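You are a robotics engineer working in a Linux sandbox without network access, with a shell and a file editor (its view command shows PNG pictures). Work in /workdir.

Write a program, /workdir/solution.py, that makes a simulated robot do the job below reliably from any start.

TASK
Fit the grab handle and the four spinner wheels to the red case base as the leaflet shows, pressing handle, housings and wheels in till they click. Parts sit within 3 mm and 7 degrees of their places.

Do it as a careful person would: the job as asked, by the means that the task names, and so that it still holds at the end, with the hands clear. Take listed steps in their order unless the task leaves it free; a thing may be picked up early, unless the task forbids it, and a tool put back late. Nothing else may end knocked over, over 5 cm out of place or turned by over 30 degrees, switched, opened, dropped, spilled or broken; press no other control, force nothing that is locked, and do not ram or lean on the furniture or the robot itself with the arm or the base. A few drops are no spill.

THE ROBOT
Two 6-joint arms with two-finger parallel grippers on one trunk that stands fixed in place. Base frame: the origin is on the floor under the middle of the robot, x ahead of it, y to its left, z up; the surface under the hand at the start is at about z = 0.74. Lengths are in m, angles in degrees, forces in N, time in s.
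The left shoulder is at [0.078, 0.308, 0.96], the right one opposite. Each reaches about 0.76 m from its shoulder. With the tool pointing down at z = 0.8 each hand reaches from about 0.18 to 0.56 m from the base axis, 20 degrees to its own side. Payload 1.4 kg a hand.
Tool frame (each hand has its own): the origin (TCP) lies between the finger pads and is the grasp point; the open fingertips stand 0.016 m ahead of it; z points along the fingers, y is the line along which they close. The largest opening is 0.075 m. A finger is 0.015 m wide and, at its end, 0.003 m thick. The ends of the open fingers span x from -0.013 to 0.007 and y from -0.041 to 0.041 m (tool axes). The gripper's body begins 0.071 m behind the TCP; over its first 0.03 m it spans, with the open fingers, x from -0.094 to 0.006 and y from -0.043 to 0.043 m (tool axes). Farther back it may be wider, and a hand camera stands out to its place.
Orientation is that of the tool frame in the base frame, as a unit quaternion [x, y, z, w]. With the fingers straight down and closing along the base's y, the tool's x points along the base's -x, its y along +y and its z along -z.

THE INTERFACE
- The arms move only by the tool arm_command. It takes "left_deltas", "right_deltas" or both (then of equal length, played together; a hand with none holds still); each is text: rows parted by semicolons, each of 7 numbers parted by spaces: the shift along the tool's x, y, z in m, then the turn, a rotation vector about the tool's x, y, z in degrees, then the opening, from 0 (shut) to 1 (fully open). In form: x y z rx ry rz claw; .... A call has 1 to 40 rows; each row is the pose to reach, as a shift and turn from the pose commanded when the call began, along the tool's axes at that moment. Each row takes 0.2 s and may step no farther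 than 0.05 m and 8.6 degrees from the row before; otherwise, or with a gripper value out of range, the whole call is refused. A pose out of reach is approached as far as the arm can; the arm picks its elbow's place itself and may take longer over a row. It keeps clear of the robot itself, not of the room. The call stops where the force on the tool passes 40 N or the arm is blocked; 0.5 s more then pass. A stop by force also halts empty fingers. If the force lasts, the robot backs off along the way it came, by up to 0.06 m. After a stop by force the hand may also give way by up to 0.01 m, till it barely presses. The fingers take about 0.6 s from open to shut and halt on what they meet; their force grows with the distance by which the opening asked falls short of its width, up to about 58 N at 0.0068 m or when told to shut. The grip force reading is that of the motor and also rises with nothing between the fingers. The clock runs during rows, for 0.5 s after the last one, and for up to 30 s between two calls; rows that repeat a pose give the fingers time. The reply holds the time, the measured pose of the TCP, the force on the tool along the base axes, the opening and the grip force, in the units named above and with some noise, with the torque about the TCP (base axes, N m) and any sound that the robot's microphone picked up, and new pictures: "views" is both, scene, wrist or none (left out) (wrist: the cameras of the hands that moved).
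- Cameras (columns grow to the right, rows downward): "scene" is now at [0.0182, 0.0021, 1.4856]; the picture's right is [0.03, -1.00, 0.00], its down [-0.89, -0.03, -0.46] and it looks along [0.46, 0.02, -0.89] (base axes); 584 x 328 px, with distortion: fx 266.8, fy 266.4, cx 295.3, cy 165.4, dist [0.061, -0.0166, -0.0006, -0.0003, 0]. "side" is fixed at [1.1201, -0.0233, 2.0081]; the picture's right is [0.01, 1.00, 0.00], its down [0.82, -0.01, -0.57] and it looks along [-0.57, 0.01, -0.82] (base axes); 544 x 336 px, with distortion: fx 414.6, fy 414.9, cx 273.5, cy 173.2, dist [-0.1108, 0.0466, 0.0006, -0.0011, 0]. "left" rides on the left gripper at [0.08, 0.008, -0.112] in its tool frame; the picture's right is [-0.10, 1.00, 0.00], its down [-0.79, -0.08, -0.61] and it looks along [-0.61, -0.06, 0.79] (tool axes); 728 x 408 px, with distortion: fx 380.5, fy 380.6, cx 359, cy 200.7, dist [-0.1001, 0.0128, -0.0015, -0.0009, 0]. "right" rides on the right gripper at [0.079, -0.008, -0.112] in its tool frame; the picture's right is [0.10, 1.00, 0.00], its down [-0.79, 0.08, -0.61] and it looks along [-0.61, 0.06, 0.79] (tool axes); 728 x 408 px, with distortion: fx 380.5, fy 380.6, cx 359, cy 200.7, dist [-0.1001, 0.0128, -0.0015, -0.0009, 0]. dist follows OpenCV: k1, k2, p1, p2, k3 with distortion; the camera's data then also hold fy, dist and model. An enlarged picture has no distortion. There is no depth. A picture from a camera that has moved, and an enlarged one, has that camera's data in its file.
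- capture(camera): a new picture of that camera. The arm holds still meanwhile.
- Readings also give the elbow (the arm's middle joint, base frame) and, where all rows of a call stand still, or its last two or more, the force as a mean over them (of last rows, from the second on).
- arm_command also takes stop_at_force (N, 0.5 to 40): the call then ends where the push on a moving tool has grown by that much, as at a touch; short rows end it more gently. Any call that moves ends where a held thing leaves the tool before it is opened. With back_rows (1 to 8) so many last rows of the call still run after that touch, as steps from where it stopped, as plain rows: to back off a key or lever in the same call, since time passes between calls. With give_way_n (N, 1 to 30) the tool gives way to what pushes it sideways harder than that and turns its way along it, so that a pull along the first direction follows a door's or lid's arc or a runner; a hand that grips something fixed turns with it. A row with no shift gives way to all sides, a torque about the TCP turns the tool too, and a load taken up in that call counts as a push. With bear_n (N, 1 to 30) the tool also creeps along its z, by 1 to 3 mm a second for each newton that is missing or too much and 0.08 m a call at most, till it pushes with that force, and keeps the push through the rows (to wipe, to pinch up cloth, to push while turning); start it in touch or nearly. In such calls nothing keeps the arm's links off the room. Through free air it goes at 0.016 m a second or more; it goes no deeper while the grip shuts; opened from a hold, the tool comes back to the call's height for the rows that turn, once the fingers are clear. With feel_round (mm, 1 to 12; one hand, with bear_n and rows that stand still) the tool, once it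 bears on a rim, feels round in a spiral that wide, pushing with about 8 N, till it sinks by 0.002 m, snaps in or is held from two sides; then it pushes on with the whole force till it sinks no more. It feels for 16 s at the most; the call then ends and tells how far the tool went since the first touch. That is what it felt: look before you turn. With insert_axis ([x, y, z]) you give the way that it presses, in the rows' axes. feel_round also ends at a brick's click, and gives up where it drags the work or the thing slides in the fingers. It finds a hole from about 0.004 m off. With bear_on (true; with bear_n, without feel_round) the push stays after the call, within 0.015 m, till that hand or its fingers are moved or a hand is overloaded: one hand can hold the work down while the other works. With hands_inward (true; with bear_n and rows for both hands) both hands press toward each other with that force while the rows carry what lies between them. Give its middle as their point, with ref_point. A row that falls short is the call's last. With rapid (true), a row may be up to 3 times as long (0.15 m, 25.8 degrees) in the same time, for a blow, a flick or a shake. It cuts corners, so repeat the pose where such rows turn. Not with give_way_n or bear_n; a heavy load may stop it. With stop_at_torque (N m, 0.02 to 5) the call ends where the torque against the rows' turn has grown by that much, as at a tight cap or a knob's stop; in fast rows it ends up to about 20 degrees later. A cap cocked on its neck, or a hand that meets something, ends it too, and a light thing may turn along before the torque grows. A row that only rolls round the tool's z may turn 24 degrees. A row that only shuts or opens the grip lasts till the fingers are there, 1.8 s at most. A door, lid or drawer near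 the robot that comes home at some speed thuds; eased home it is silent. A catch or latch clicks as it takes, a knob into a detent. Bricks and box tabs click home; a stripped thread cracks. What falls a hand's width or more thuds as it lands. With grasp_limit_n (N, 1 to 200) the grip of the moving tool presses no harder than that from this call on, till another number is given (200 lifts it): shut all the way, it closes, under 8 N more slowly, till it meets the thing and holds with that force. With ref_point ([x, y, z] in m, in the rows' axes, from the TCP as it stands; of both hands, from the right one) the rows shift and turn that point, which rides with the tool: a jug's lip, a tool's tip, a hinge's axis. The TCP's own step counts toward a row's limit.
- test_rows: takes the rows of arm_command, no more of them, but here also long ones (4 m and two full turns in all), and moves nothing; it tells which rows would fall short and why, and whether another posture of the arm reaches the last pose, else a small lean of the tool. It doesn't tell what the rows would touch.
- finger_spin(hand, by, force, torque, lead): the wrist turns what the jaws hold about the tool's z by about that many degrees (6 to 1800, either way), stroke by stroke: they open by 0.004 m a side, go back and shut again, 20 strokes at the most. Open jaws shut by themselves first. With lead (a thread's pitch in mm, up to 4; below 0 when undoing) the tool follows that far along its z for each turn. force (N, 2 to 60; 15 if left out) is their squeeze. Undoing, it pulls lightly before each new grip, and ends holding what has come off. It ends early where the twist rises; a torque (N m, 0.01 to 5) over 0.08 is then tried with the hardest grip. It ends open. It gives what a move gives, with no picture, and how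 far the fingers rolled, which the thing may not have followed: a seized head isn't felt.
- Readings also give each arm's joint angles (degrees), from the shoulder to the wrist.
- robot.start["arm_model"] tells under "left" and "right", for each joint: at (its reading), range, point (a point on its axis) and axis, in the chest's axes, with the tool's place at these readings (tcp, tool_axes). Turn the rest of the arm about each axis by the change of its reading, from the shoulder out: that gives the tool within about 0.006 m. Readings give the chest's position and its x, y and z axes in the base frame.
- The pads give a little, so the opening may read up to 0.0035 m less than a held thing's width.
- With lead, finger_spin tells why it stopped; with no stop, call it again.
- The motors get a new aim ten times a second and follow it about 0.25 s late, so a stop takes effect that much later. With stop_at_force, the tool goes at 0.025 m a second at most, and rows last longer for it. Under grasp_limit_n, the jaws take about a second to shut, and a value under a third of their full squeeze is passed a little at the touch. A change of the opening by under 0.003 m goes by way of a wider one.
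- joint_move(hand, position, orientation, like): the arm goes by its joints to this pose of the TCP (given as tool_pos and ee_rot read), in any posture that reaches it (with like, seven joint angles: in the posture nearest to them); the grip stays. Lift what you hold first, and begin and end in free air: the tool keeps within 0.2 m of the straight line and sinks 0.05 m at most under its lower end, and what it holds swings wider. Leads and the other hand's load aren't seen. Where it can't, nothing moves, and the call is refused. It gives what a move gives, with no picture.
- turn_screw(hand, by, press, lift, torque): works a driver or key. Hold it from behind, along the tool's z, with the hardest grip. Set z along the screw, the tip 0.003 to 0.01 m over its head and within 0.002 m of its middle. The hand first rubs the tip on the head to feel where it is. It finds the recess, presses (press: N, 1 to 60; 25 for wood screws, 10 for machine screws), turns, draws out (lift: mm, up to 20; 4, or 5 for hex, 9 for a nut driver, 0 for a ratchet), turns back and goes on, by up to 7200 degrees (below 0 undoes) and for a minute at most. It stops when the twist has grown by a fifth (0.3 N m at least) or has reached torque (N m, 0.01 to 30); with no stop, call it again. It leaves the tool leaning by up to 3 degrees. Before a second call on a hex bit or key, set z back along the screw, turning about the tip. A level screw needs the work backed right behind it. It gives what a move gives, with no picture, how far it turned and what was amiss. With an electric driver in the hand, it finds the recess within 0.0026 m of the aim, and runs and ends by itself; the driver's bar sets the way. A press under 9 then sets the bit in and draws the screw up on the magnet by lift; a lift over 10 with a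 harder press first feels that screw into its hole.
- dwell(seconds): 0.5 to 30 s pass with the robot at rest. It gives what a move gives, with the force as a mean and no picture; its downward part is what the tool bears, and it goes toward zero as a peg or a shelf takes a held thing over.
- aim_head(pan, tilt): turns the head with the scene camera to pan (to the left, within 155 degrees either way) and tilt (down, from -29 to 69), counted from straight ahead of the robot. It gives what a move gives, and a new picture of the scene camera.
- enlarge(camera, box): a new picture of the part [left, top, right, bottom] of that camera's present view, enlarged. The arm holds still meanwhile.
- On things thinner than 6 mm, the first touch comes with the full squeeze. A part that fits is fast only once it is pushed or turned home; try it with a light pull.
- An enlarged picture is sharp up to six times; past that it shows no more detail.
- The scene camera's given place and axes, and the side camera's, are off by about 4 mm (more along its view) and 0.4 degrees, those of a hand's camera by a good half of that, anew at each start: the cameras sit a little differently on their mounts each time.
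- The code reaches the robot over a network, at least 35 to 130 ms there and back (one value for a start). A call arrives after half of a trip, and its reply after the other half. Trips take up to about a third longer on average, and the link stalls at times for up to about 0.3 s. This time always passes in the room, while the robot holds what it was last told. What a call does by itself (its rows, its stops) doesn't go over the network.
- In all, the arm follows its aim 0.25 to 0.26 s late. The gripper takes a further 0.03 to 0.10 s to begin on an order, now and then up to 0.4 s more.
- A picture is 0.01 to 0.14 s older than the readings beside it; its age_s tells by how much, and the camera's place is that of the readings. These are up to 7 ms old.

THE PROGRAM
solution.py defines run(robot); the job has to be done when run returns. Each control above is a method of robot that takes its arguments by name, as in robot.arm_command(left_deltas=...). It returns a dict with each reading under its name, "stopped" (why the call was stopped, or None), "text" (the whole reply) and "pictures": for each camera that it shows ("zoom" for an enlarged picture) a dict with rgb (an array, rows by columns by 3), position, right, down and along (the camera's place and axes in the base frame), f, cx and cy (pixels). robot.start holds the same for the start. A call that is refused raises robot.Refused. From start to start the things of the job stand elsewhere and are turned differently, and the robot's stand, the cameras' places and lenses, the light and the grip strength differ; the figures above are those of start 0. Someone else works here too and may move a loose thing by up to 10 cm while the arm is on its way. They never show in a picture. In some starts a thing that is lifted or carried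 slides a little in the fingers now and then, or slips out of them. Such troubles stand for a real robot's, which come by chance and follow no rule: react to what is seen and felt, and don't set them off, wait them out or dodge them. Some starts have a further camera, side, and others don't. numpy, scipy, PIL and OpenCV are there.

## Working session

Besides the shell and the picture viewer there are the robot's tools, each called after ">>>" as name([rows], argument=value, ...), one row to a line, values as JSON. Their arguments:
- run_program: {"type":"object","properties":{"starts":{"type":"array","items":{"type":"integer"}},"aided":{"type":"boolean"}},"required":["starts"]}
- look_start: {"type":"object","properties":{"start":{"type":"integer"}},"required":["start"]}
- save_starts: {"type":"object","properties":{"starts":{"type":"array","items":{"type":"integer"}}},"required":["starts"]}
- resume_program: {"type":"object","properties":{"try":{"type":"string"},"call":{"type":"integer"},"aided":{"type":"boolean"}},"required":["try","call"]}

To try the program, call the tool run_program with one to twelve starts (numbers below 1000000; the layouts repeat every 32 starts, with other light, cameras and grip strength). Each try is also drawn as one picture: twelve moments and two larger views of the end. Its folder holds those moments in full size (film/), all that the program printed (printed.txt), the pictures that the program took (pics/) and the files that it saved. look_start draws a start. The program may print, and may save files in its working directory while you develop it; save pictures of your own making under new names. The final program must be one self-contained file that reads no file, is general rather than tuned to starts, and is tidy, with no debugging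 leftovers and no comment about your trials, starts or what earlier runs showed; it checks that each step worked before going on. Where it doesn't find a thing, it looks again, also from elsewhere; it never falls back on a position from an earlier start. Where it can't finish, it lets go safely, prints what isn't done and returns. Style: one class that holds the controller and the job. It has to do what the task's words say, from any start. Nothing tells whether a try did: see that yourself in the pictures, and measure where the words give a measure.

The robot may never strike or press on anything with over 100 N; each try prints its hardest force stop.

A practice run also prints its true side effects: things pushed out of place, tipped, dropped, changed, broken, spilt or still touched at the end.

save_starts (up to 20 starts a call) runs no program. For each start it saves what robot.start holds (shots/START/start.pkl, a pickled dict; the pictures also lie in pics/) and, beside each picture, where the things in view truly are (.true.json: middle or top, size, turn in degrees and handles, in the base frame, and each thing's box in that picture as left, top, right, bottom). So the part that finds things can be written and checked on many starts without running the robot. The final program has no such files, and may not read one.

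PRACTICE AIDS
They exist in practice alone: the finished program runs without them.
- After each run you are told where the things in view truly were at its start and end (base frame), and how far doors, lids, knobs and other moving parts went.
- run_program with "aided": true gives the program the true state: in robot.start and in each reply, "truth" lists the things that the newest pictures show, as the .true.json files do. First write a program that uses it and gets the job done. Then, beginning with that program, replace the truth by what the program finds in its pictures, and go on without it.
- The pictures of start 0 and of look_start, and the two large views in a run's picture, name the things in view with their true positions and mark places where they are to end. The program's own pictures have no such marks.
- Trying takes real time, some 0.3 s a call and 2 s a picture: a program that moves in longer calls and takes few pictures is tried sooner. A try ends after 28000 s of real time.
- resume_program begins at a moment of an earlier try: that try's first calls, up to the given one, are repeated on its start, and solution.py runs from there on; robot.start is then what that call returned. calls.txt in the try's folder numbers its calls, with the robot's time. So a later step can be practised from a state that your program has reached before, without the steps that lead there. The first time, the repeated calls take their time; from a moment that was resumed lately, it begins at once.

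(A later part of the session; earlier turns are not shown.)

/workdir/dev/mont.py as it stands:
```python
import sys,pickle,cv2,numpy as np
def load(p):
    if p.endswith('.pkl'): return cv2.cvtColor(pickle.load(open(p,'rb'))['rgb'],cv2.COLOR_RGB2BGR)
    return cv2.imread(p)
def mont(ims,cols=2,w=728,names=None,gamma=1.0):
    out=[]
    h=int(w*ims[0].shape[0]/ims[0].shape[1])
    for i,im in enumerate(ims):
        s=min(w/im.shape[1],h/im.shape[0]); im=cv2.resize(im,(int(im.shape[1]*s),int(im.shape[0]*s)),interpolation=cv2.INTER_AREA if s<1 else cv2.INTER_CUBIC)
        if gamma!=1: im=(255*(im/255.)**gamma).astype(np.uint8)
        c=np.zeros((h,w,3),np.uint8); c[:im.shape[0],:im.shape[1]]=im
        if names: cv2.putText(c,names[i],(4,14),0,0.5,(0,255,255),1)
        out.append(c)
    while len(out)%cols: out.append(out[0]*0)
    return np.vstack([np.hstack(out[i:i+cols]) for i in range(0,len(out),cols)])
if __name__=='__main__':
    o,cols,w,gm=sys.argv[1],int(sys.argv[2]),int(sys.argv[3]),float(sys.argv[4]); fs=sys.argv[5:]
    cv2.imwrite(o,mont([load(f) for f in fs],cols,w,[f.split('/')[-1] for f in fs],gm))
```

```bash
cd /workdir/runs/011_start0; head -130 log.txt | cut -c1-170; grep -n "SURVEY\|PLAN\|STATION\|CHECKED\|SETBACK\|END" log.txt | cut -c1-150 | head -70
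```

```text
SURVEY s001 call 11 clock 8 real 13 cpu 8 (+7.3) missing [] ba0.53 le0.78 st0.66 st0.65 ho0.65 ho0.65 ho0.62 ho0.55 ha0.48 wh0.44 wh0.43 wh0.42 wh0.45 fo0.50 fo0.47 fo0.4
 look w002 call 13
   fingers 0.66 n282 [ 0.2 -0.1 -3.4  0.3 -0.   0.2]
   base 0.62 n1040 tool corr [0.9 9.9 1.2 1.1 2.1 0.3]
 look w003 call 15
   base 0.62 n982 tool corr [-0.7  1.2  1.8  0.1 -0.2  0.3]
 look w004 call 17
   base 0.62 n910 tool corr [-2.  -0.3 -1.6  0.1  0.3  0.3]
 look w005 call 21
   fingers 0.64 n287 [-0.4 -1.9  0.8 -0.1 -0.1 -0.3]
   base 0.62 n1042 tool corr [-3.7 -2.5 -1.4  0.2  0.3  1.7]
 look w006 call 23
   base 0.60 n985 tool corr [ 0.4 -0.1  0.9 -0.1 -0.3 -0.2]
 look w007 call 25
   base 0.59 n889 tool corr [-2.3  0.5 -0.6 -0.   0.4 -0.4]
LABEL -0.44 yaw 90
SURVEY s008 call 33 clock 47 real 39 cpu 13 (+1.5) missing [] ba0.53 le0.77 st0.65 st0.65 ho0.66 ho0.64 ho0.63 ho0.56 ha0.47 wh0.47 wh0.44 wh0.43 wh0.46 fo0.48 fo0.47 fo0
PLAN grab handle right (0.291 -0.274 0.749) up 0 risk 0.2 tilt 15 cpu 0.3
 look w009 call 35
   part 0.74 n220 [-285.3 -325.5 -489.2  159.     9.9  -81.2]
   grip w22.0 open 36.0 tilt 14 [ 1.  -0.  25.4]
 look w010 call 37
   part 0.66 n363 [-286.5 -308.5 -544.2  160.    11.6  -79.8]
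   trim 0.1 in 0
   opening 0.0 -> 20.9 call 39
 look w011 call 42
   held 0.60 n363 [-0.8 -0.1 -0.4  0.   0.3 -0.1] | 0.61 n362 [-0.9 -0.1 -0.5 -0.   0.3 -0.1]
STATION (0.418 0.001 0.793) seat final onward 0.0 tilt 15 call 42
 look w012 call 44
   held 0.57 n363 [ 0.   0.1  0.   0.1 -0.   0. ]
   base 0.56 n860 tool corr [ 0.2 -1.1  0.3 -0.   0.1 -0. ]
 look w013 call 46
   held 0.56 n364 [ 0.2  0.   0.1  0.1 -0.1  0. ]
   base 0.53 n809 tool corr [-0.3 -0.1 -0.1  0.2  0.2  0. ]
   trim 3.5 in 4
 look w014 call 52
   held 0.58 n365 [ 0.1 -0.   0.1 -0.  -0.1  0. ]
   base 0.50 n780 tool corr [ 0.1  0.7  0.6 -0.2  0.   0. ]
   trim 3.3 in 0
   trim 1.8 in 4
 look w015 call 57
   held 0.57 n366 [-0.1  0.  -0.1  0.1  0.1 -0. ]
   base 0.50 n788 tool corr [ 0.3 -0.3 -0.2 -0.   0.   0.1]
   trim 1.6 in 0
   off [-0.1  0.2 10.6 -0.1  0.8 -0.1]
   off [-1.  -0.6  0.8 -0.1 -0.  -0. ]
   press 5
   HEARD snap call 60
   off [-0.8 -1.4 -0.6 -0.3 -0.1 -0. ]
   opening 31.0 -> 30.9 call 62
 look w016 call 64
   base 0.51 n883 tool corr [-0.9  0.1  0.6 -0.   0.1 -0. ]
   part 0.70 n289 [-474.9 -463.6 -330.4  159.7    8.5  -78.8]
CHECKED grab handle done
SURVEY s017 call 72 clock 89 real 74 cpu 17 (+1.4) missing [] ba0.51 le0.77 st0.65 st0.64 ho0.65 ho0.64 ho0.63 ho0.56 wh0.46 wh0.42 wh0.41 wh0.47 fo0.49 fo0.47 fo0.41 fo0
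PLAN swivel housing left (0.267 0.005 0.749) up 1 risk 1.3 tilt 14 cpu 0.9
 look w018 call 74
   part 0.64 n325 [ 226.8 -513.6 -267.9  124.2  -26.3    9.2]
   grip w54.0 open 68.0 tilt 15 [ 0.   2.8 14.6]
 look w019 call 76
   part 0.63 n341 [ 226.9 -501.6 -325.5  125.1  -26.2    8.8]
   trim 0.9 in 1
   opening 0.0 -> 53.0 call 79
 look w020 call 82
   held 0.63 n346 [-0.5  0.2  0.2 -0.   0.2 -0.3] | 0.62 n346 [-0.5  0.1  0.2 -0.   0.2 -0.4]
STATION (0.475 0.112 0.793) seat final onward 0.0 tilt 15 call 82
 look w021 call 84
   held 0.66 n350 [-0.   0.   0.   0.   0.1 -0.1]
   base 0.59 n599 tool corr [ 0.4  0.9 -2.1 -0.1  0.2 -0.1]
 look w022 call 86
   held 0.66 n350 [ 0.  -0.  -0.   0.  -0.1  0.1]
   base 0.60 n589 tool corr [-0.6 -0.1 -0.1  0.1 -0.   0.2]
   trim 2.0 in 4
 look w023 call 92
   held 0.66 n350 [-0.  0.  0.  0.  0. -0.]
   base 0.60 n619 tool corr [-0.6 -0.8  1.3  0.1 -0.   0.1]
   trim 4.0 in 0
   trim 1.9 in 4
 look w024 call 97
   held 0.67 n350 [ 0.  0.  0.  0. -0. -0.]
   base 0.60 n621 tool corr [-0.2 -0.   0.2  0.  -0.  -0. ]
   trim 2.0 in 0
   trim 4.8 in 4
 look w025 call 102
   held 0.66 n350 [-0.  -0.1 -0.  -0.  -0.   0.1]
   base 0.60 n621 tool corr [ 0.1  0.1 -0.1  0.  -0.   0.1]
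   trim 4.7 in 0
   trim 2.7 in 4
 look w026 call 107
   held 0.66 n350 [ 0.  0.  0.  0. -0. -0.]
   base 0.59 n632 tool corr [-0.2 -0.1  0.1  0.  -0.1 -0. ]
   off [ 0.2  1.6 10.2  0.6 -0.5  0.6]
   off [ 0.3 -0.8  0.4  0.1  0.  -0.3]
   press 5
   HEARD snap call 110
   off [-0.3 -1.2 -1.6 -0.1  0.  -0.3]
   opening 63.0 -> 62.9 call 112
 look w027 call 114
   base 0.50 n768 tool corr [-0.9 -0.2  0.3  0.1  0.1  0.1]
   part 0.65 n338 [ 427.6 -624.  -234.8  127.6   -6.2   -1.2]
CHECKED swivel housing done
SURVEY s028 call 122 clock 138 real 117 cpu 24 (+1.8) missing [] ba0.47 le0.77 st0.65 st0.64 ho0.66 ho0.65 ho0.57 wh0.47 wh0.43 wh0.42 wh0.48 fo0.48 fo0.47 fo0.39 fo0.36
PLAN swivel housing right (0.273 0.179 0.749) up 1 risk 2.7 tilt 15 cpu 0.9
 look w029 call 125
   part 0.61 n307 [-321.5  561.6 -141.9  -13.8 -153.3  -76.3]
   grip w54.0 open 68.0 tilt 15 [-0.  -2.1 11.7]
 look w030 call 127
   part 0.62 n347 [-322.6  561.7 -192.3  -13.9 -153.3  -75.6]
   trim 0.7 in 3
   opening 0.0 -> 53.0 call 132
 look w031 call 135
   held 0.61 n344 [-0.6  0.   0.3  0.1 -0.  -0.1] | 0.61 n344 [-0.6  0.   0.3  0.1  0.  -0.1]
STATION (0.475 -0.111 0.793) seat final onward 0.0 tilt 15 call 135
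 look w032 call 137
   held 0.59 n349 [-0.   0.1 -0.1  0.6  0.1  0.1]
   base 0.56 n851 tool corr [-0.3 -0.5 -0.1  0.1 -0.4  0. ]
 look w033 call 139
   held 0.54 n347 [ 0.  -0.1  0.1 -0.1 -0.1 -0. ]
   base 0.57 n650 tool corr [-0.5 -0.  -0.6 -0.1 -0.1  0. ]
   trim 3.0 in 4
 look w034 call 145
   held 0.53 n345 [ 0.  -0.   0.  -0.   0.   0.1]
   base 0.59 n622 tool corr [ 0.6  1.  -0.  -0.1  0.  -0.1]
   trim 1.8 in 0
   off [-0.6  1.1 10.4  0.5 -0.2  0.4]
   off [-0.  -0.3  0.3  0.3  0.1  0.3]
   press 5
   HEARD snap call 148
   off [-0.4 -0.9 -1.1  0.2 -0.1  0.4]
   opening 63.0 -> 63.0 call 150
1:SURVEY s001 call 11 clock 8 real 13 cpu 8 (+7.3) missing [] ba0.53 le0.78 st0.66 st0.65 ho0.65 ho0.65 ho0.62 ho0.55 ha0.48 wh0.44 wh0.43 wh0.42 wh0.
17:SURVEY s008 call 33 clock 47 real 39 cpu 13 (+1.5) missing [] ba0.53 le0.77 st0.65 st0.65 ho0.66 ho0.64 ho0.63 ho0.56 ha0.47 wh0.47 wh0.44 wh0.43 w
18:PLAN grab handle right (0.291 -0.274 0.749) up 0 risk 0.2 tilt 15 cpu 0.3
28:STATION (0.418 0.001 0.793) seat final onward 0.0 tilt 15 call 42
54:CHECKED grab handle done
55:SURVEY s017 call 72 clock 89 real 74 cpu 17 (+1.4) missing [] ba0.51 le0.77 st0.65 st0.64 ho0.65 ho0.64 ho0.63 ho0.56 wh0.46 wh0.42 wh0.41 wh0.47 f
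56:PLAN swivel housing left (0.267 0.005 0.749) up 1 risk 1.3 tilt 14 cpu 0.9
66:STATION (0.475 0.112 0.793) seat final onward 0.0 tilt 15 call 82
101:CHECKED swivel housing done
102:SURVEY s028 call 122 clock 138 real 117 cpu 24 (+1.8) missing [] ba0.47 le0.77 st0.65 st0.64 ho0.66 ho0.65 ho0.57 wh0.47 wh0.43 wh0.42 wh0.48 fo0.
103:PLAN swivel housing right (0.273 0.179 0.749) up 1 risk 2.7 tilt 15 cpu 0.9
113:STATION (0.475 -0.111 0.793) seat final onward 0.0 tilt 15 call 135
134:CHECKED swivel housing done
135:SURVEY s036 call 160 clock 183 real 156 cpu 29 (+1.7) missing [] ba0.44 le0.77 st0.65 st0.64 ho0.65 ho0.56 wh0.46 wh0.44 wh0.41 wh0.48 fo0.49 fo0.
136:PLAN swivel housing left (0.522 0.409 0.749) up 1 risk 1.1 tilt 14 cpu 0.6
146:STATION (0.361 0.113 0.793) seat final onward 0.0 tilt 15 call 172
167:CHECKED swivel housing done
168:SURVEY s044 call 198 clock 229 real 195 cpu 34 (+1.5) missing [] ba0.40 le0.78 st0.64 st0.64 ho0.65 wh0.46 wh0.44 wh0.41 wh0.48 fo0.47 fo0.47 fo0.
169:PLAN swivel housing left (0.271 0.330 0.749) up 1 risk 3.0 tilt 15 cpu 0.3
179:STATION (0.361 -0.110 0.793) seat final onward 0.0 tilt 15 call 207
209:SETBACK call 235 RuntimeError: the base isn't where it was
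211:SURVEY s054 call 247 clock 284 real 241 cpu 39 (+1.4) missing [] ba0.36 le0.78 st0.65 st0.63 wh0.46 wh0.44 wh0.41 wh0.49 fo0.49 fo0.47 fo0.41 fo0.
212:PLAN wheel fork left (0.562 0.088 0.753) up 65 risk 4.8 tilt 21 cpu 3.2
222:STATION (0.475 0.113 0.812) seat relay onward 3.3 tilt 46 call 259
244:CHECKED wheel fork not done
245:SURVEY s063 call 284 clock 328 real 281 cpu 47 (+1.4) missing [] ba0.35 le0.77 st0.64 st0.63 wh0.47 wh0.44 wh0.42 wh0.48 fo0.50 fo0.47 fo0.40
246:PLAN wheel fork left (0.474 0.112 0.812) up 0 risk 0.3 tilt 15 cpu 2.5
257:STATION (0.474 0.112 0.812) seat final onward 0.0 tilt 13 call 296
295:CHECKED wheel fork done
296:SURVEY s075 call 337 clock 381 real 333 cpu 55 (+1.5) missing [] ba0.35 le0.77 st0.64 st0.63 wh0.47 wh0.43 wh0.41 wh0.49 fo0.49 fo0.47 fo0.42
297:PLAN wheel fork left (0.383 0.237 0.754) up 69 risk 6.0 tilt 6 cpu 2.3
307:SETBACK call 349 RuntimeError: can't see the wheel fork in the hand
308:SURVEY s079 call 359 clock 404 real 354 cpu 60 (+1.6) missing [] ba0.35 le0.65 st0.65 st0.63 wh0.46 wh0.44 wh0.41 wh0.49 fo0.47 fo0.41
309:STATION (0.269 0.330 0.754) table relay onward 4.3 tilt 7 call 359
312:SETBACK call 361 RuntimeError: can't see the wheel fork in the hand
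313:SURVEY s081 call 371 clock 422 real 374 cpu 66 (+1.4) missing [] ba0.34 le0.65 st0.65 st0.63 wh0.45 wh0.43 wh0.42 wh0.49 fo0.47 fo0.42
314:STATION (0.398 0.479 0.754) table relay onward 4.3 tilt 7 call 371
317:SETBACK call 373 RuntimeError: can't see the wheel fork in the hand
318:SURVEY s083 call 383 clock 434 real 389 cpu 71 (+1.4) missing [] ba0.35 le0.63 st0.64 st0.63 wh0.44 wh0.44 wh0.42 wh0.47 fo0.47 fo0.43
319:STATION (0.271 0.200 0.754) table relay onward 4.3 tilt 7 call 383
322:SETBACK call 385 RuntimeError: can't see the wheel fork in the hand
323:SURVEY s085 call 395 clock 451 real 409 cpu 76 (+1.5) missing [] ba0.35 le0.62 st0.64 st0.63 wh0.46 wh0.43 wh0.42 wh0.47 fo0.47 fo0.43
324:STATION (0.287 0.216 0.754) table relay onward 4.3 tilt 7 call 395
327:SETBACK call 397 RuntimeError: can't see the wheel fork in the hand
328:SURVEY s087 call 407 clock 464 real 425 cpu 81 (+1.6) missing [] ba0.34 le0.62 st0.66 st0.63 wh0.45 wh0.44 wh0.41 wh0.49 fo0.47 fo0.39
329:STATION (0.389 0.355 0.754) table relay onward 4.3 tilt 7 call 407
332:SETBACK call 410 RuntimeError: can't see the wheel fork in the hand
333:SURVEY s089 call 421 clock 486 real 447 cpu 86 (+1.3) missing [] ba0.34 le0.65 st0.65 st0.63 wh0.47 wh0.44 wh0.41 wh0.47 fo0.47 fo0.42
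334:STATION (0.279 0.345 0.754) table relay onward 4.3 tilt 7 call 421
337:SETBACK call 423 RuntimeError: can't see the wheel fork in the hand
338:SURVEY s091 call 433 clock 497 real 461 cpu 91 (+1.5) missing [] ba0.35 le0.65 st0.65 st0.63 wh0.46 wh0.44 wh0.41 wh0.48 fo0.47 fo0.43
339:STATION (0.381 0.383 0.754) table relay onward 4.3 tilt 7 call 433
342:SETBACK call 435 RuntimeError: can't see the wheel fork in the hand
343:SURVEY s093 call 445 clock 510 real 478 cpu 96 (+1.5) missing [] ba0.35 le0.66 st0.64 st0.63 wh0.45 wh0.44 wh0.41 wh0.49 fo0.47 fo0.42
344:STATION (0.291 0.437 0.754) table relay onward 4.3 tilt 7 call 445
347:SETBACK call 447 RuntimeError: can't see the wheel fork in the hand
348:SURVEY s095 call 457 clock 523 real 493 cpu 101 (+1.5) missing [] ba0.35 le0.65 st0.64 st0.63 wh0.45 wh0.43 wh0.42 wh0.47 fo0.47 fo0.44
349:STATION (0.353 0.264 0.754) table relay onward 4.3 tilt 7 call 457
352:SETBACK call 459 RuntimeError: can't see the wheel fork in the hand
353:SURVEY s097 call 469 clock 541 real 513 cpu 106 (+1.5) missing [] ba0.35 le0.65 st0.66 st0.63 wh0.46 wh0.44 wh0.42 wh0.46 fo0.47 fo0.42
354:STATION (0.279 0.325 0.754) table relay onward 4.3 tilt 7 call 469
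357:SETBACK call 472 RuntimeError: can't see the wheel fork in the hand
358:SURVEY s099 call 483 clock 563 real 537 cpu 112 (+1.4) missing [] ba0.35 le0.63 st0.65 st0.63 wh0.46 wh0.43 wh0.41 wh0.47 fo0.47 fo0.42
359:STATION (0.269 0.340 0.754) table relay onward 4.3 tilt 7 call 483
362:SETBACK call 485 RuntimeError: can't see the wheel fork in the hand
363:SURVEY s101 call 495 clock 576 real 553 cpu 117 (+1.8) missing [] ba0.35 le0.63 st0.65 st0.63 wh0.47 wh0.43 wh0.41 wh0.48 fo0.47 fo0.42
364:STATION (0.505 0.409 0.754) table relay onward 4.3 tilt 7 call 495
367:SETBACK call 498 RuntimeError: can't see the wheel fork in the hand
368:SURVEY s103 call 509 clock 600 real 577 cpu 123 (+1.3) missing [] ba0.35 le0.64 st0.66 st0.63 wh0.47 wh0.44 wh0.41 wh0.47 fo0.47 fo0.42
369:STATION (0.291 0.425 0.754) table relay onward 4.5 tilt 7 call 509
```

```bash
cd /workdir/runs/011_start0; sed -n '203,312p' log.txt | cut -c1-120; python3 /workdir/dev/mont.py /tmp/o.png 3 600 1 w053.jpg w055.jpg w056.jpg w057.jpg w060.jpg w062.jpg w076.jpg w077.jpg w078.jpg
```

```text
   press 5
   HEARD snap call 231
   off [-0.7  0.1 -1.4 -0.1 -0.1  0.1]
   opening 63.0 -> 63.0 call 233
 look w053 call 235
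   base 0.40 n774 tool corr [-0.  0.  0. -0.  0. -0.]
SETBACK call 235 RuntimeError: the base isn't where it was
   opening 71.0 -> 71.0 call 237
SURVEY s054 call 247 clock 284 real 241 cpu 39 (+1.4) missing [] ba0.36 le0.78 st0.65 st0.63 wh0.46 wh0.44 wh0.41 wh0.49
PLAN wheel fork left (0.562 0.088 0.753) up 65 risk 4.8 tilt 21 cpu 3.2
 look w055 call 249
   part 0.51 n199 [ 503.1 -116.9 -594.2  110.2  -43.5  -23.1]
   grip w13.0 open 27.0 tilt 23 [ 0.  -0.1 26.1]
 look w056 call 251
   part 0.56 n271 [ 522.7  -67.6 -607.1  111.6  -43.7  -22.3]
   trim 0.9 in 3
   opening 0.0 -> 12.3 call 256
 look w057 call 259
   held 0.50 n196 [ 0.3 -1.9  0.  -0.3 -0.6  0.2] | 0.52 n195 [ 0.3 -1.9  0.1 -0.3 -0.6  0.3]
STATION (0.475 0.113 0.812) seat relay onward 3.3 tilt 46 call 259
 look w058 call 261
   held 0.54 n197 [-0.2 -1.   1.2 -1.4  0.3 -0.4]
   base 0.67 n565 tool corr [-2.2 -0.9 -1.4  0.6 -0.1 -0.6]
 look w059 call 263
   held 0.55 n198 [ 0.1 -0.  -0.  -0.  -0.1  0.1]
   base 0.64 n551 tool corr [ 0.2 -0.2 -0.5  0.1  0.   0. ]
   trim 1.5 in 4
 look w060 call 269
   held 0.55 n198 [ 0. -0.  0.  0. -0. -0.]
   base 0.64 n547 tool corr [-0.8 -0.5 -0.6  0.1 -0.  -0.1]
   trim 1.4 in 0
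   off [-0.1  1.7 22.3  0.6  0.3  0.4]
   off [-1.1  0.5 -1.2  0.3 -0.4 -0. ]
 look w061 call 272
   held 0.57 n198 [ 0.  -0.5  0.4 -0.6  0.   0.1]
   base 0.64 n517 tool corr [ 0.6  0.3  0.4 -0.1  0.1 -0.1]
   off [-0.7  0.  -0.6  0.2  0.2 -0. ]
   opening 22.0 -> 22.0 call 274
 look w062 call 276
   base 0.60 n634 tool corr [-0.3 -0.4  0.3  0.1 -0.   0.1]
   part 0.58 n239 [ 422.1  -47.1 -655.1   -6.2 -174.9  -17.3]
CHECKED wheel fork not done
SURVEY s063 call 284 clock 328 real 281 cpu 47 (+1.4) missing [] ba0.35 le0.77 st0.64 st0.63 wh0.47 wh0.44 wh0.42 wh0.48
PLAN wheel fork left (0.474 0.112 0.812) up 0 risk 0.3 tilt 15 cpu 2.5
 look w064 call 286
   base 0.59 n577 tool corr [-3.5 -1.7 -0.6  0.  -0.1  0.7]
   part 0.56 n244 [-425.5  657.4 -202.  -127.9    5.9   -1.2]
   grip w13.0 open 27.0 tilt 14 [ 0.   5.2 25.8]
 look w065 call 288
   part 0.57 n272 [-422.9  655.6 -251.3 -128.3    5.7   -1.6]
   trim 1.6 in 3
   opening 0.0 -> 12.3 call 293
 look w066 call 296
   held 0.49 n184 [-0.4  1.5 -0.3  0.5  0.  -0.2] | 0.49 n186 [-0.4  1.5 -0.4  0.4 -0.  -0.3]
STATION (0.474 0.112 0.812) seat final onward 0.0 tilt 13 call 296
 look w067 call 298
   held 0.51 n191 [-0.   0.4 -0.4  0.1  0.2  0.2]
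   base 0.58 n698 tool corr [-1.2  0.4  0.9 -0.1 -0.  -0.4]
 look w068 call 300
   held 0.53 n193 [-0.1 -0.   0.  -0.3  0.2  0.1]
   base 0.61 n697 tool corr [-0.1  1.5 -0.3 -0.  -0.3 -0.1]
   trim 5.4 in 4
 look w069 call 306
   held 0.49 n193 [-0.  -0.   0.   0.1 -0.1  0. ]
   base 0.60 n640 tool corr [-0.1 -1.5 -0.4  0.1 -0.2  0.1]
   trim 2.4 in 0
   trim 3.3 in 4
 look w070 call 311
   held 0.50 n189 [ 0.   0.   0.   0.  -0.1  0. ]
   base 0.60 n645 tool corr [ 0.9 -0.3  0.2  0.   0.  -0. ]
   trim 2.6 in 0
   trim 4.3 in 4
 look w071 call 316
   held 0.50 n190 [-0.1 -0.   0.  -0.   0.2  0.2]
   base 0.60 n650 tool corr [-0.5  0.9  0.  -0.  -0.  -0. ]
   trim 4.9 in 0
   trim 3.2 in 4
 look w072 call 321
   held 0.51 n189 [-0.1  0.1 -0.   0.   0.2  0. ]
   base 0.62 n662 tool corr [ 0.3 -0.  -0.  -0.   0.   0. ]
   off [ 1.6  0.1 22.4  0.6 -0.7  0. ]
   off [-0.9  0.3  1.1  0.4 -0.2  0.1]
   press 3
   off [ 0.8 -1.2 -0.8  0.2 -0.2  0.1]
 look w073 call 325
   held 0.49 n190 [-0.2 -0.  -0.  -0.3  0.1  0.9]
   base 0.60 n582 tool corr [-1.1  1.1 -0.5  0.1 -0.1 -0.1]
   off [-0.4 -0.2 -0.1 -0.  -0.2  1. ]
   opening 22.0 -> 22.4 call 327
 look w074 call 329
   base 0.55 n721 tool corr [ 0.   0.   0.3  0.  -0.1 -0. ]
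   part 0.58 n247 [-427.4  636.9 -250.6  -92.7  100.4   46. ]
CHECKED wheel fork done
SURVEY s075 call 337 clock 381 real 333 cpu 55 (+1.5) missing [] ba0.35 le0.77 st0.64 st0.63 wh0.47 wh0.43 wh0.41 wh0.49
PLAN wheel fork left (0.383 0.237 0.754) up 69 risk 6.0 tilt 6 cpu 2.3
 look w076 call 339
   part 0.67 n147 [-324.8  419.5  545.6 -133.6    3.8   24.2]
   grip w13.0 open 27.0 tilt 7 [ 0.   4.3 29.1]
 look w077 call 341
   part 0.55 n221 [-323.4  466.9  529.8 -134.2    3.8   24.4]
   trim 0.6 in 3
   opening 0.0 -> 12.2 call 346
 look w078 call 349
   held 0.18 n199 [-0.6  1.4  1.4  2.5 -0.6 -3.4] | 0.20 n210 [ -0.6  -1.6  -0.1 -25.9   0.1  -1. ]
SETBACK call 349 RuntimeError: can't see the wheel fork in the hand
SURVEY s079 call 359 clock 404 real 354 cpu 60 (+1.6) missing [] ba0.35 le0.65 st0.65 st0.63 wh0.46 wh0.44 wh0.41 wh0.49
STATION (0.269 0.330 0.754) table relay onward 4.3 tilt 7 call 359
 look w080 call 361
   held 0.18 n198 [ 0.8 -1.   2.9 -5.5  0.5 -0.8] | 0.20 n189 [ -1.    4.8   3.2 -15.6  -0.9   1.7]
SETBACK call 361 RuntimeError: can't see the wheel fork in the hand
```

View /tmp/o.png

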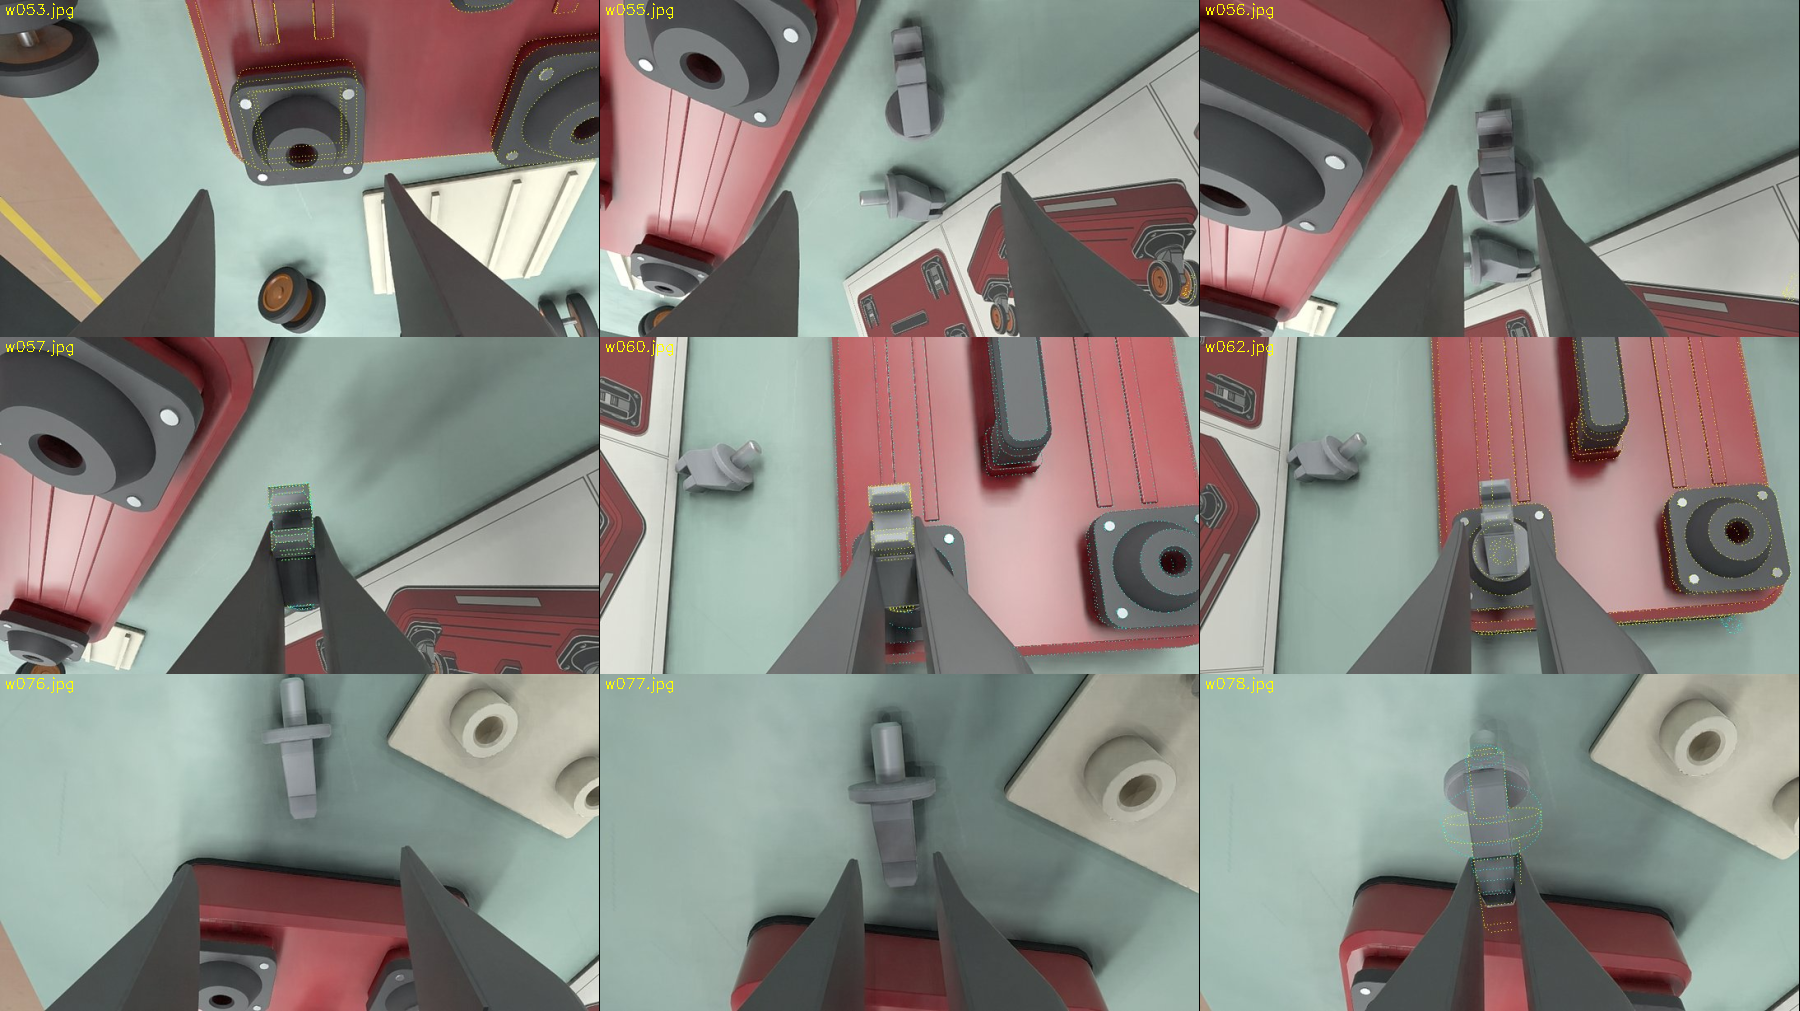

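```bash
cd /workdir/runs/011_start0; grep -n "SURVEY\|PLAN\|STATION\|CHECKED\|SETBACK\|END\|STOPPED\|grip w" log.txt | cut -c1-110 | tail -52 | grep -v "SURVEY\|table relay onward 4"; python3 /workdir/dev/mont.py /tmp/o.png 3 500 1 w080.jpg w082.jpg w084.jpg w090.jpg w100.jpg w110.jpg; grep -A8 "look w076" log.txt | head -0; sed -n '340,352p' calls.txt | cut -c1-250
```

```text
387:SETBACK call 550 RuntimeError: can't see the wheel fork in the hand
392:SETBACK call 564 RuntimeError: can't see the wheel fork in the hand
397:SETBACK call 577 RuntimeError: can't see the wheel fork in the hand
402:SETBACK call 589 RuntimeError: can't see the wheel fork in the hand
407:SETBACK call 602 RuntimeError: can't see the wheel fork in the hand
412:SETBACK call 615 RuntimeError: can't see the wheel fork in the hand
414:STATION (0.361 0.114 0.812) seat final onward 2.3 tilt 75 call 625
418:SETBACK call 627 RuntimeError: out of the left arm's reach
423:SETBACK call 639 RuntimeError: can't see the wheel fork in the hand
428:SETBACK call 651 RuntimeError: can't see the wheel fork in the hand
429:   STOPPED stopped in row 1 (left hand): the held thing left the tool; the commanded pose is now the measu
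431:PLAN wheel fork left (0.467 0.294 0.760) up 68 risk 8.8 tilt 8 cpu 2.4
434:   grip w13.0 open 19.0 tilt 6 [ 0.   0.2 20.8]
441:STATION (0.360 -0.111 0.812) seat relay onward 5.5 tilt 75 call 672
446:SETBACK call 674 RuntimeError: the base isn't where it was
453:PLAN wheel fork left (0.441 0.430 0.754) up 69 risk 1.6 tilt 24 cpu 2.5
456:   grip w13.0 open 27.0 tilt 24 [ 0.   2.1 23.9]
463:STATION (0.474 -0.112 0.812) seat final onward 0.0 tilt 45 call 708
499:CHECKED wheel fork done
501:PLAN wheel fork left (0.316 0.248 0.756) up 106 risk 9.2 tilt 31 cpu 1.3
504:   grip w24.6 open 38.6 tilt 26 [-11.6  11.6  37.6]
511:STATION (0.362 0.113 0.812) seat final onward 0.0 tilt 75 call 760
545:CHECKED wheel fork done
547:SETBACK call 796 RuntimeError: no wheel fork is in sight and within reach
549:SETBACK call 802 RuntimeError: no wheel fork is in sight and within reach
551:SETBACK call 808 RuntimeError: no wheel fork is in sight and within reach
552:END clock 970 real 984 cpu 230
340 392.4 s arm_command
341 392.5 s enlarge
342 393.9 s arm_command
343 394.7 s arm_command
344 395.5 s arm_command
345 396.3 s arm_command
346 397.3 s arm_command
347 398.7 s arm_command
348 399.6 s arm_command
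349 399.7 s enlarge
350 400.6 s arm_command
351 402.4 s arm_command
352 403.2 s joint_move
```

View /tmp/o.png

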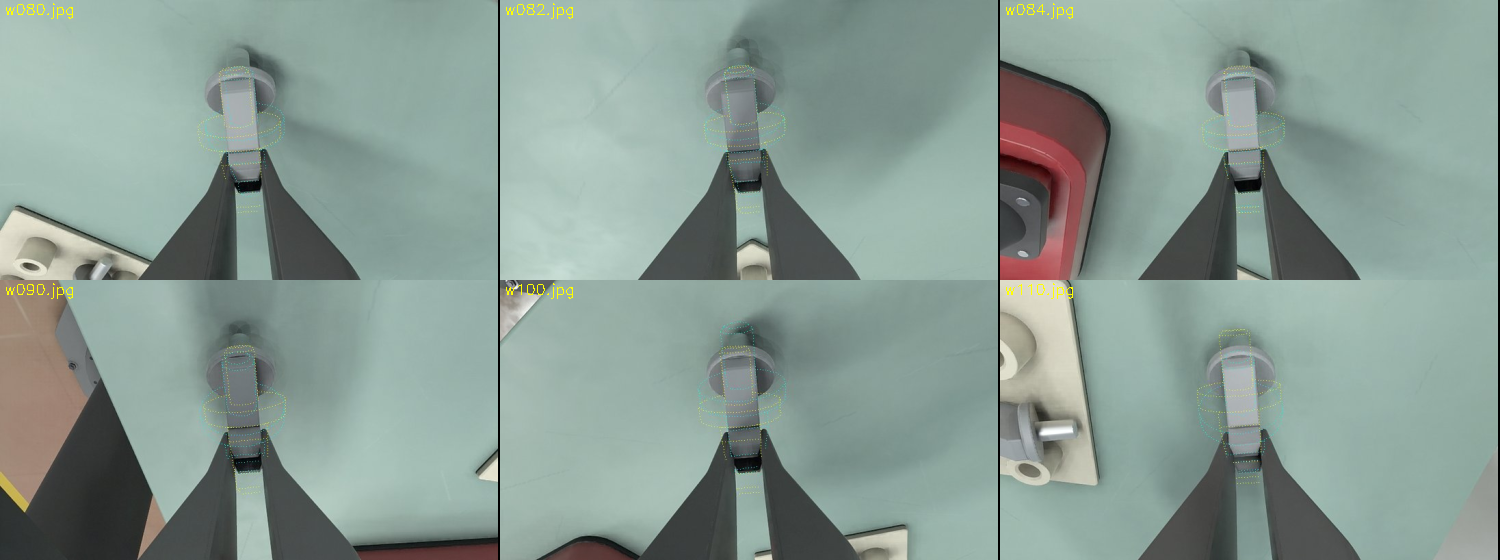

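```bash
cd /workdir/runs/011_start0; sed -n '431,452p;501,546p' log.txt | cut -c1-110; ls s*.jpg | tail -1; ls w*.jpg | tail -28 | tr '\n' ' '
```

```text
PLAN wheel fork left (0.467 0.294 0.760) up 68 risk 8.8 tilt 8 cpu 2.4
 look w128 call 662
   part 0.59 n164 [-400.9  528.1  475.3 -119.2   16.3   99.3]
   grip w13.0 open 19.0 tilt 6 [ 0.   0.2 20.8]
 look w129 call 664
   part 0.55 n206 [-410.6  433.4  594.7 -108.1    0.9   95.4]
   trim 2.4 in 3
   opening 0.0 -> 12.3 call 669
 look w130 call 672
   held 0.54 n180 [-0.2 -0.1 -0.   0.2  0.   0. ] | 0.54 n181 [-0.2 -0.1 -0.   0.2 -0.   0.1]
STATION (0.360 -0.111 0.812) seat relay onward 5.5 tilt 75 call 672
 look w131 call 674
   held 0.54 n177 [ 0.1  0.9  0.1  0.6 -0.   0. ]
   base 0.00 n0 tool corr [-0. -0.  0. -0.  0. -0.]
   base 0.00 n0 tool corr [-0. -0.  0. -0.  0. -0.]
SETBACK call 674 RuntimeError: the base isn't where it was
SURVEY s132 call 684 clock 846 real 843 cpu 195 (+1.8) missing [] ba0.35 le0.78 st0.65 st0.63 wh0.45 wh0.43 wh
STATION (0.440 0.434 0.754) table relay onward 4.3 tilt 7 call 684
 look w133 call 686
   held 0.52 n181 [-0.1 -0.8 -0.1 -0.5  0.1 -0.5]
   opening 22.0 -> 22.4 call 690
SURVEY s134 call 699 clock 866 real 865 cpu 201 (+1.7) missing [] ba0.35 le0.77 st0.65 st0.66 wh0.46 wh0.44 wh
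PLAN wheel fork left (0.316 0.248 0.756) up 106 risk 9.2 tilt 31 cpu 1.3
 look w147 call 750
   part 0.57 n159 [392.9 268.5 526.  -41.9  80.  147. ]
   grip w24.6 open 38.6 tilt 26 [-11.6  11.6  37.6]
 look w148 call 752
   part 0.57 n221 [443.7 270.2 545.9 -47.7  82.  147.6]
   trim 1.9 in 3
   opening 0.0 -> 20.0 call 757
 look w149 call 760
   held 0.60 n233 [-0.2 -0.6 -1.2  1.7  0.1  2.3] | 0.60 n227 [-0.5 -0.6 -1.2  1.7  0.2  1.6]
STATION (0.362 0.113 0.812) seat final onward 0.0 tilt 75 call 760
 look w150 call 762
   held 0.63 n227 [-0.3  0.  -0.1 -0.1 -0.2 -1.8]
   base 0.57 n62 tool corr [ 0.7  0.9 -1.3 -0.2  0.1  0. ]
 look w151 call 764
   held 0.63 n226 [-0.  -0.  -0.   0.   0.1 -0.3]
   base 0.53 n282 tool corr [-0.3  0.3  0.1 -0.4 -0.2 -0.2]
   trim 1.3 in 4
 look w152 call 770
   held 0.64 n226 [ 0.  -0.  -0.   0.   0.1 -0.1]
   base 0.54 n463 tool corr [-0.4 -0.6  1.6  0.2  0.1 -0. ]
   trim 3.0 in 0
   trim 3.5 in 4
 look w153 call 775
   held 0.64 n227 [-0.  -0.  -0.  -0.   0.   0.1]
   base 0.53 n490 tool corr [-0.3 -0.4  0.1  0.1  0.   0. ]
   trim 2.8 in 0
   trim 1.7 in 4
 look w154 call 780
   held 0.65 n226 [-0.1  0.  -0.  -0.   0.   0.1]
   base 0.55 n461 tool corr [-0.   0.3  0.2 -0.  -0.  -0. ]
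   trim 1.5 in 0
   off [-0.1  1.5 22.4  1.7  0.3 -0.1]
   off [ 0.2 -0.5  0.8  0.5 -0.3 -0.1]
   press 3
   off [-0.4 -0.5 -0.6  0.5 -0.3 -0.1]
 look w155 call 784
   held 0.45 n224 [ 1.5 -0.   0.5 -0.3 -1.2  0.4] | 0.42 n224 [ 1.8 -0.   0.5 -0.3 -2.   0.9]
   base 0.53 n429 tool corr [-1.1  0.3  0.3  0.1 -0.   0. ]
   off [ 1.4 -0.4  0.8  0.3 -1.5  0.2]
   opening 33.6 -> 33.2 call 786
 look w156 call 788
   base 0.45 n297 tool corr [ 0.5  0.3 -1.  -0.1  0.1  0.3]
   part 0.59 n147 [548.8 312.8 481.1   6.4  66.9   2. ]
CHECKED wheel fork done
SURVEY s157 call 796 clock 970 real 960 cpu 216 (+1.6) missing [] ba0.35 le0.77 st0.64 st0.66 wh0.47 wh0.44 wh
s159.jpg
w124.jpg w126.jpg w128.jpg w129.jpg w130.jpg w131.jpg w133.jpg w135.jpg w136.jpg w137.jpg w138.jpg w139.jpg w140.jpg w141.jpg w142.jpg w143.jpg w144.jpg w145.jpg w147.jpg w148.jpg w149.jpg w150.jpg w151.jpg w152.jpg w153.jpg w154.jpg w155.jpg w156.jpg 
```

```bash
cd /workdir/runs/011_start0; python3 /workdir/dev/mont.py /tmp/o.png 3 500 1 w131.jpg w149.jpg w150.jpg w152.jpg w155.jpg w156.jpg; python3 -c "
import cv2,numpy as np
a=cv2.imread('/tmp/o.png'); b=cv2.imread('s159.jpg'); b=cv2.resize(b,(1500,600)); cv2.imwrite('/tmp/o.png',np.vstack([a,b]))"
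```

```text
(no output)
```

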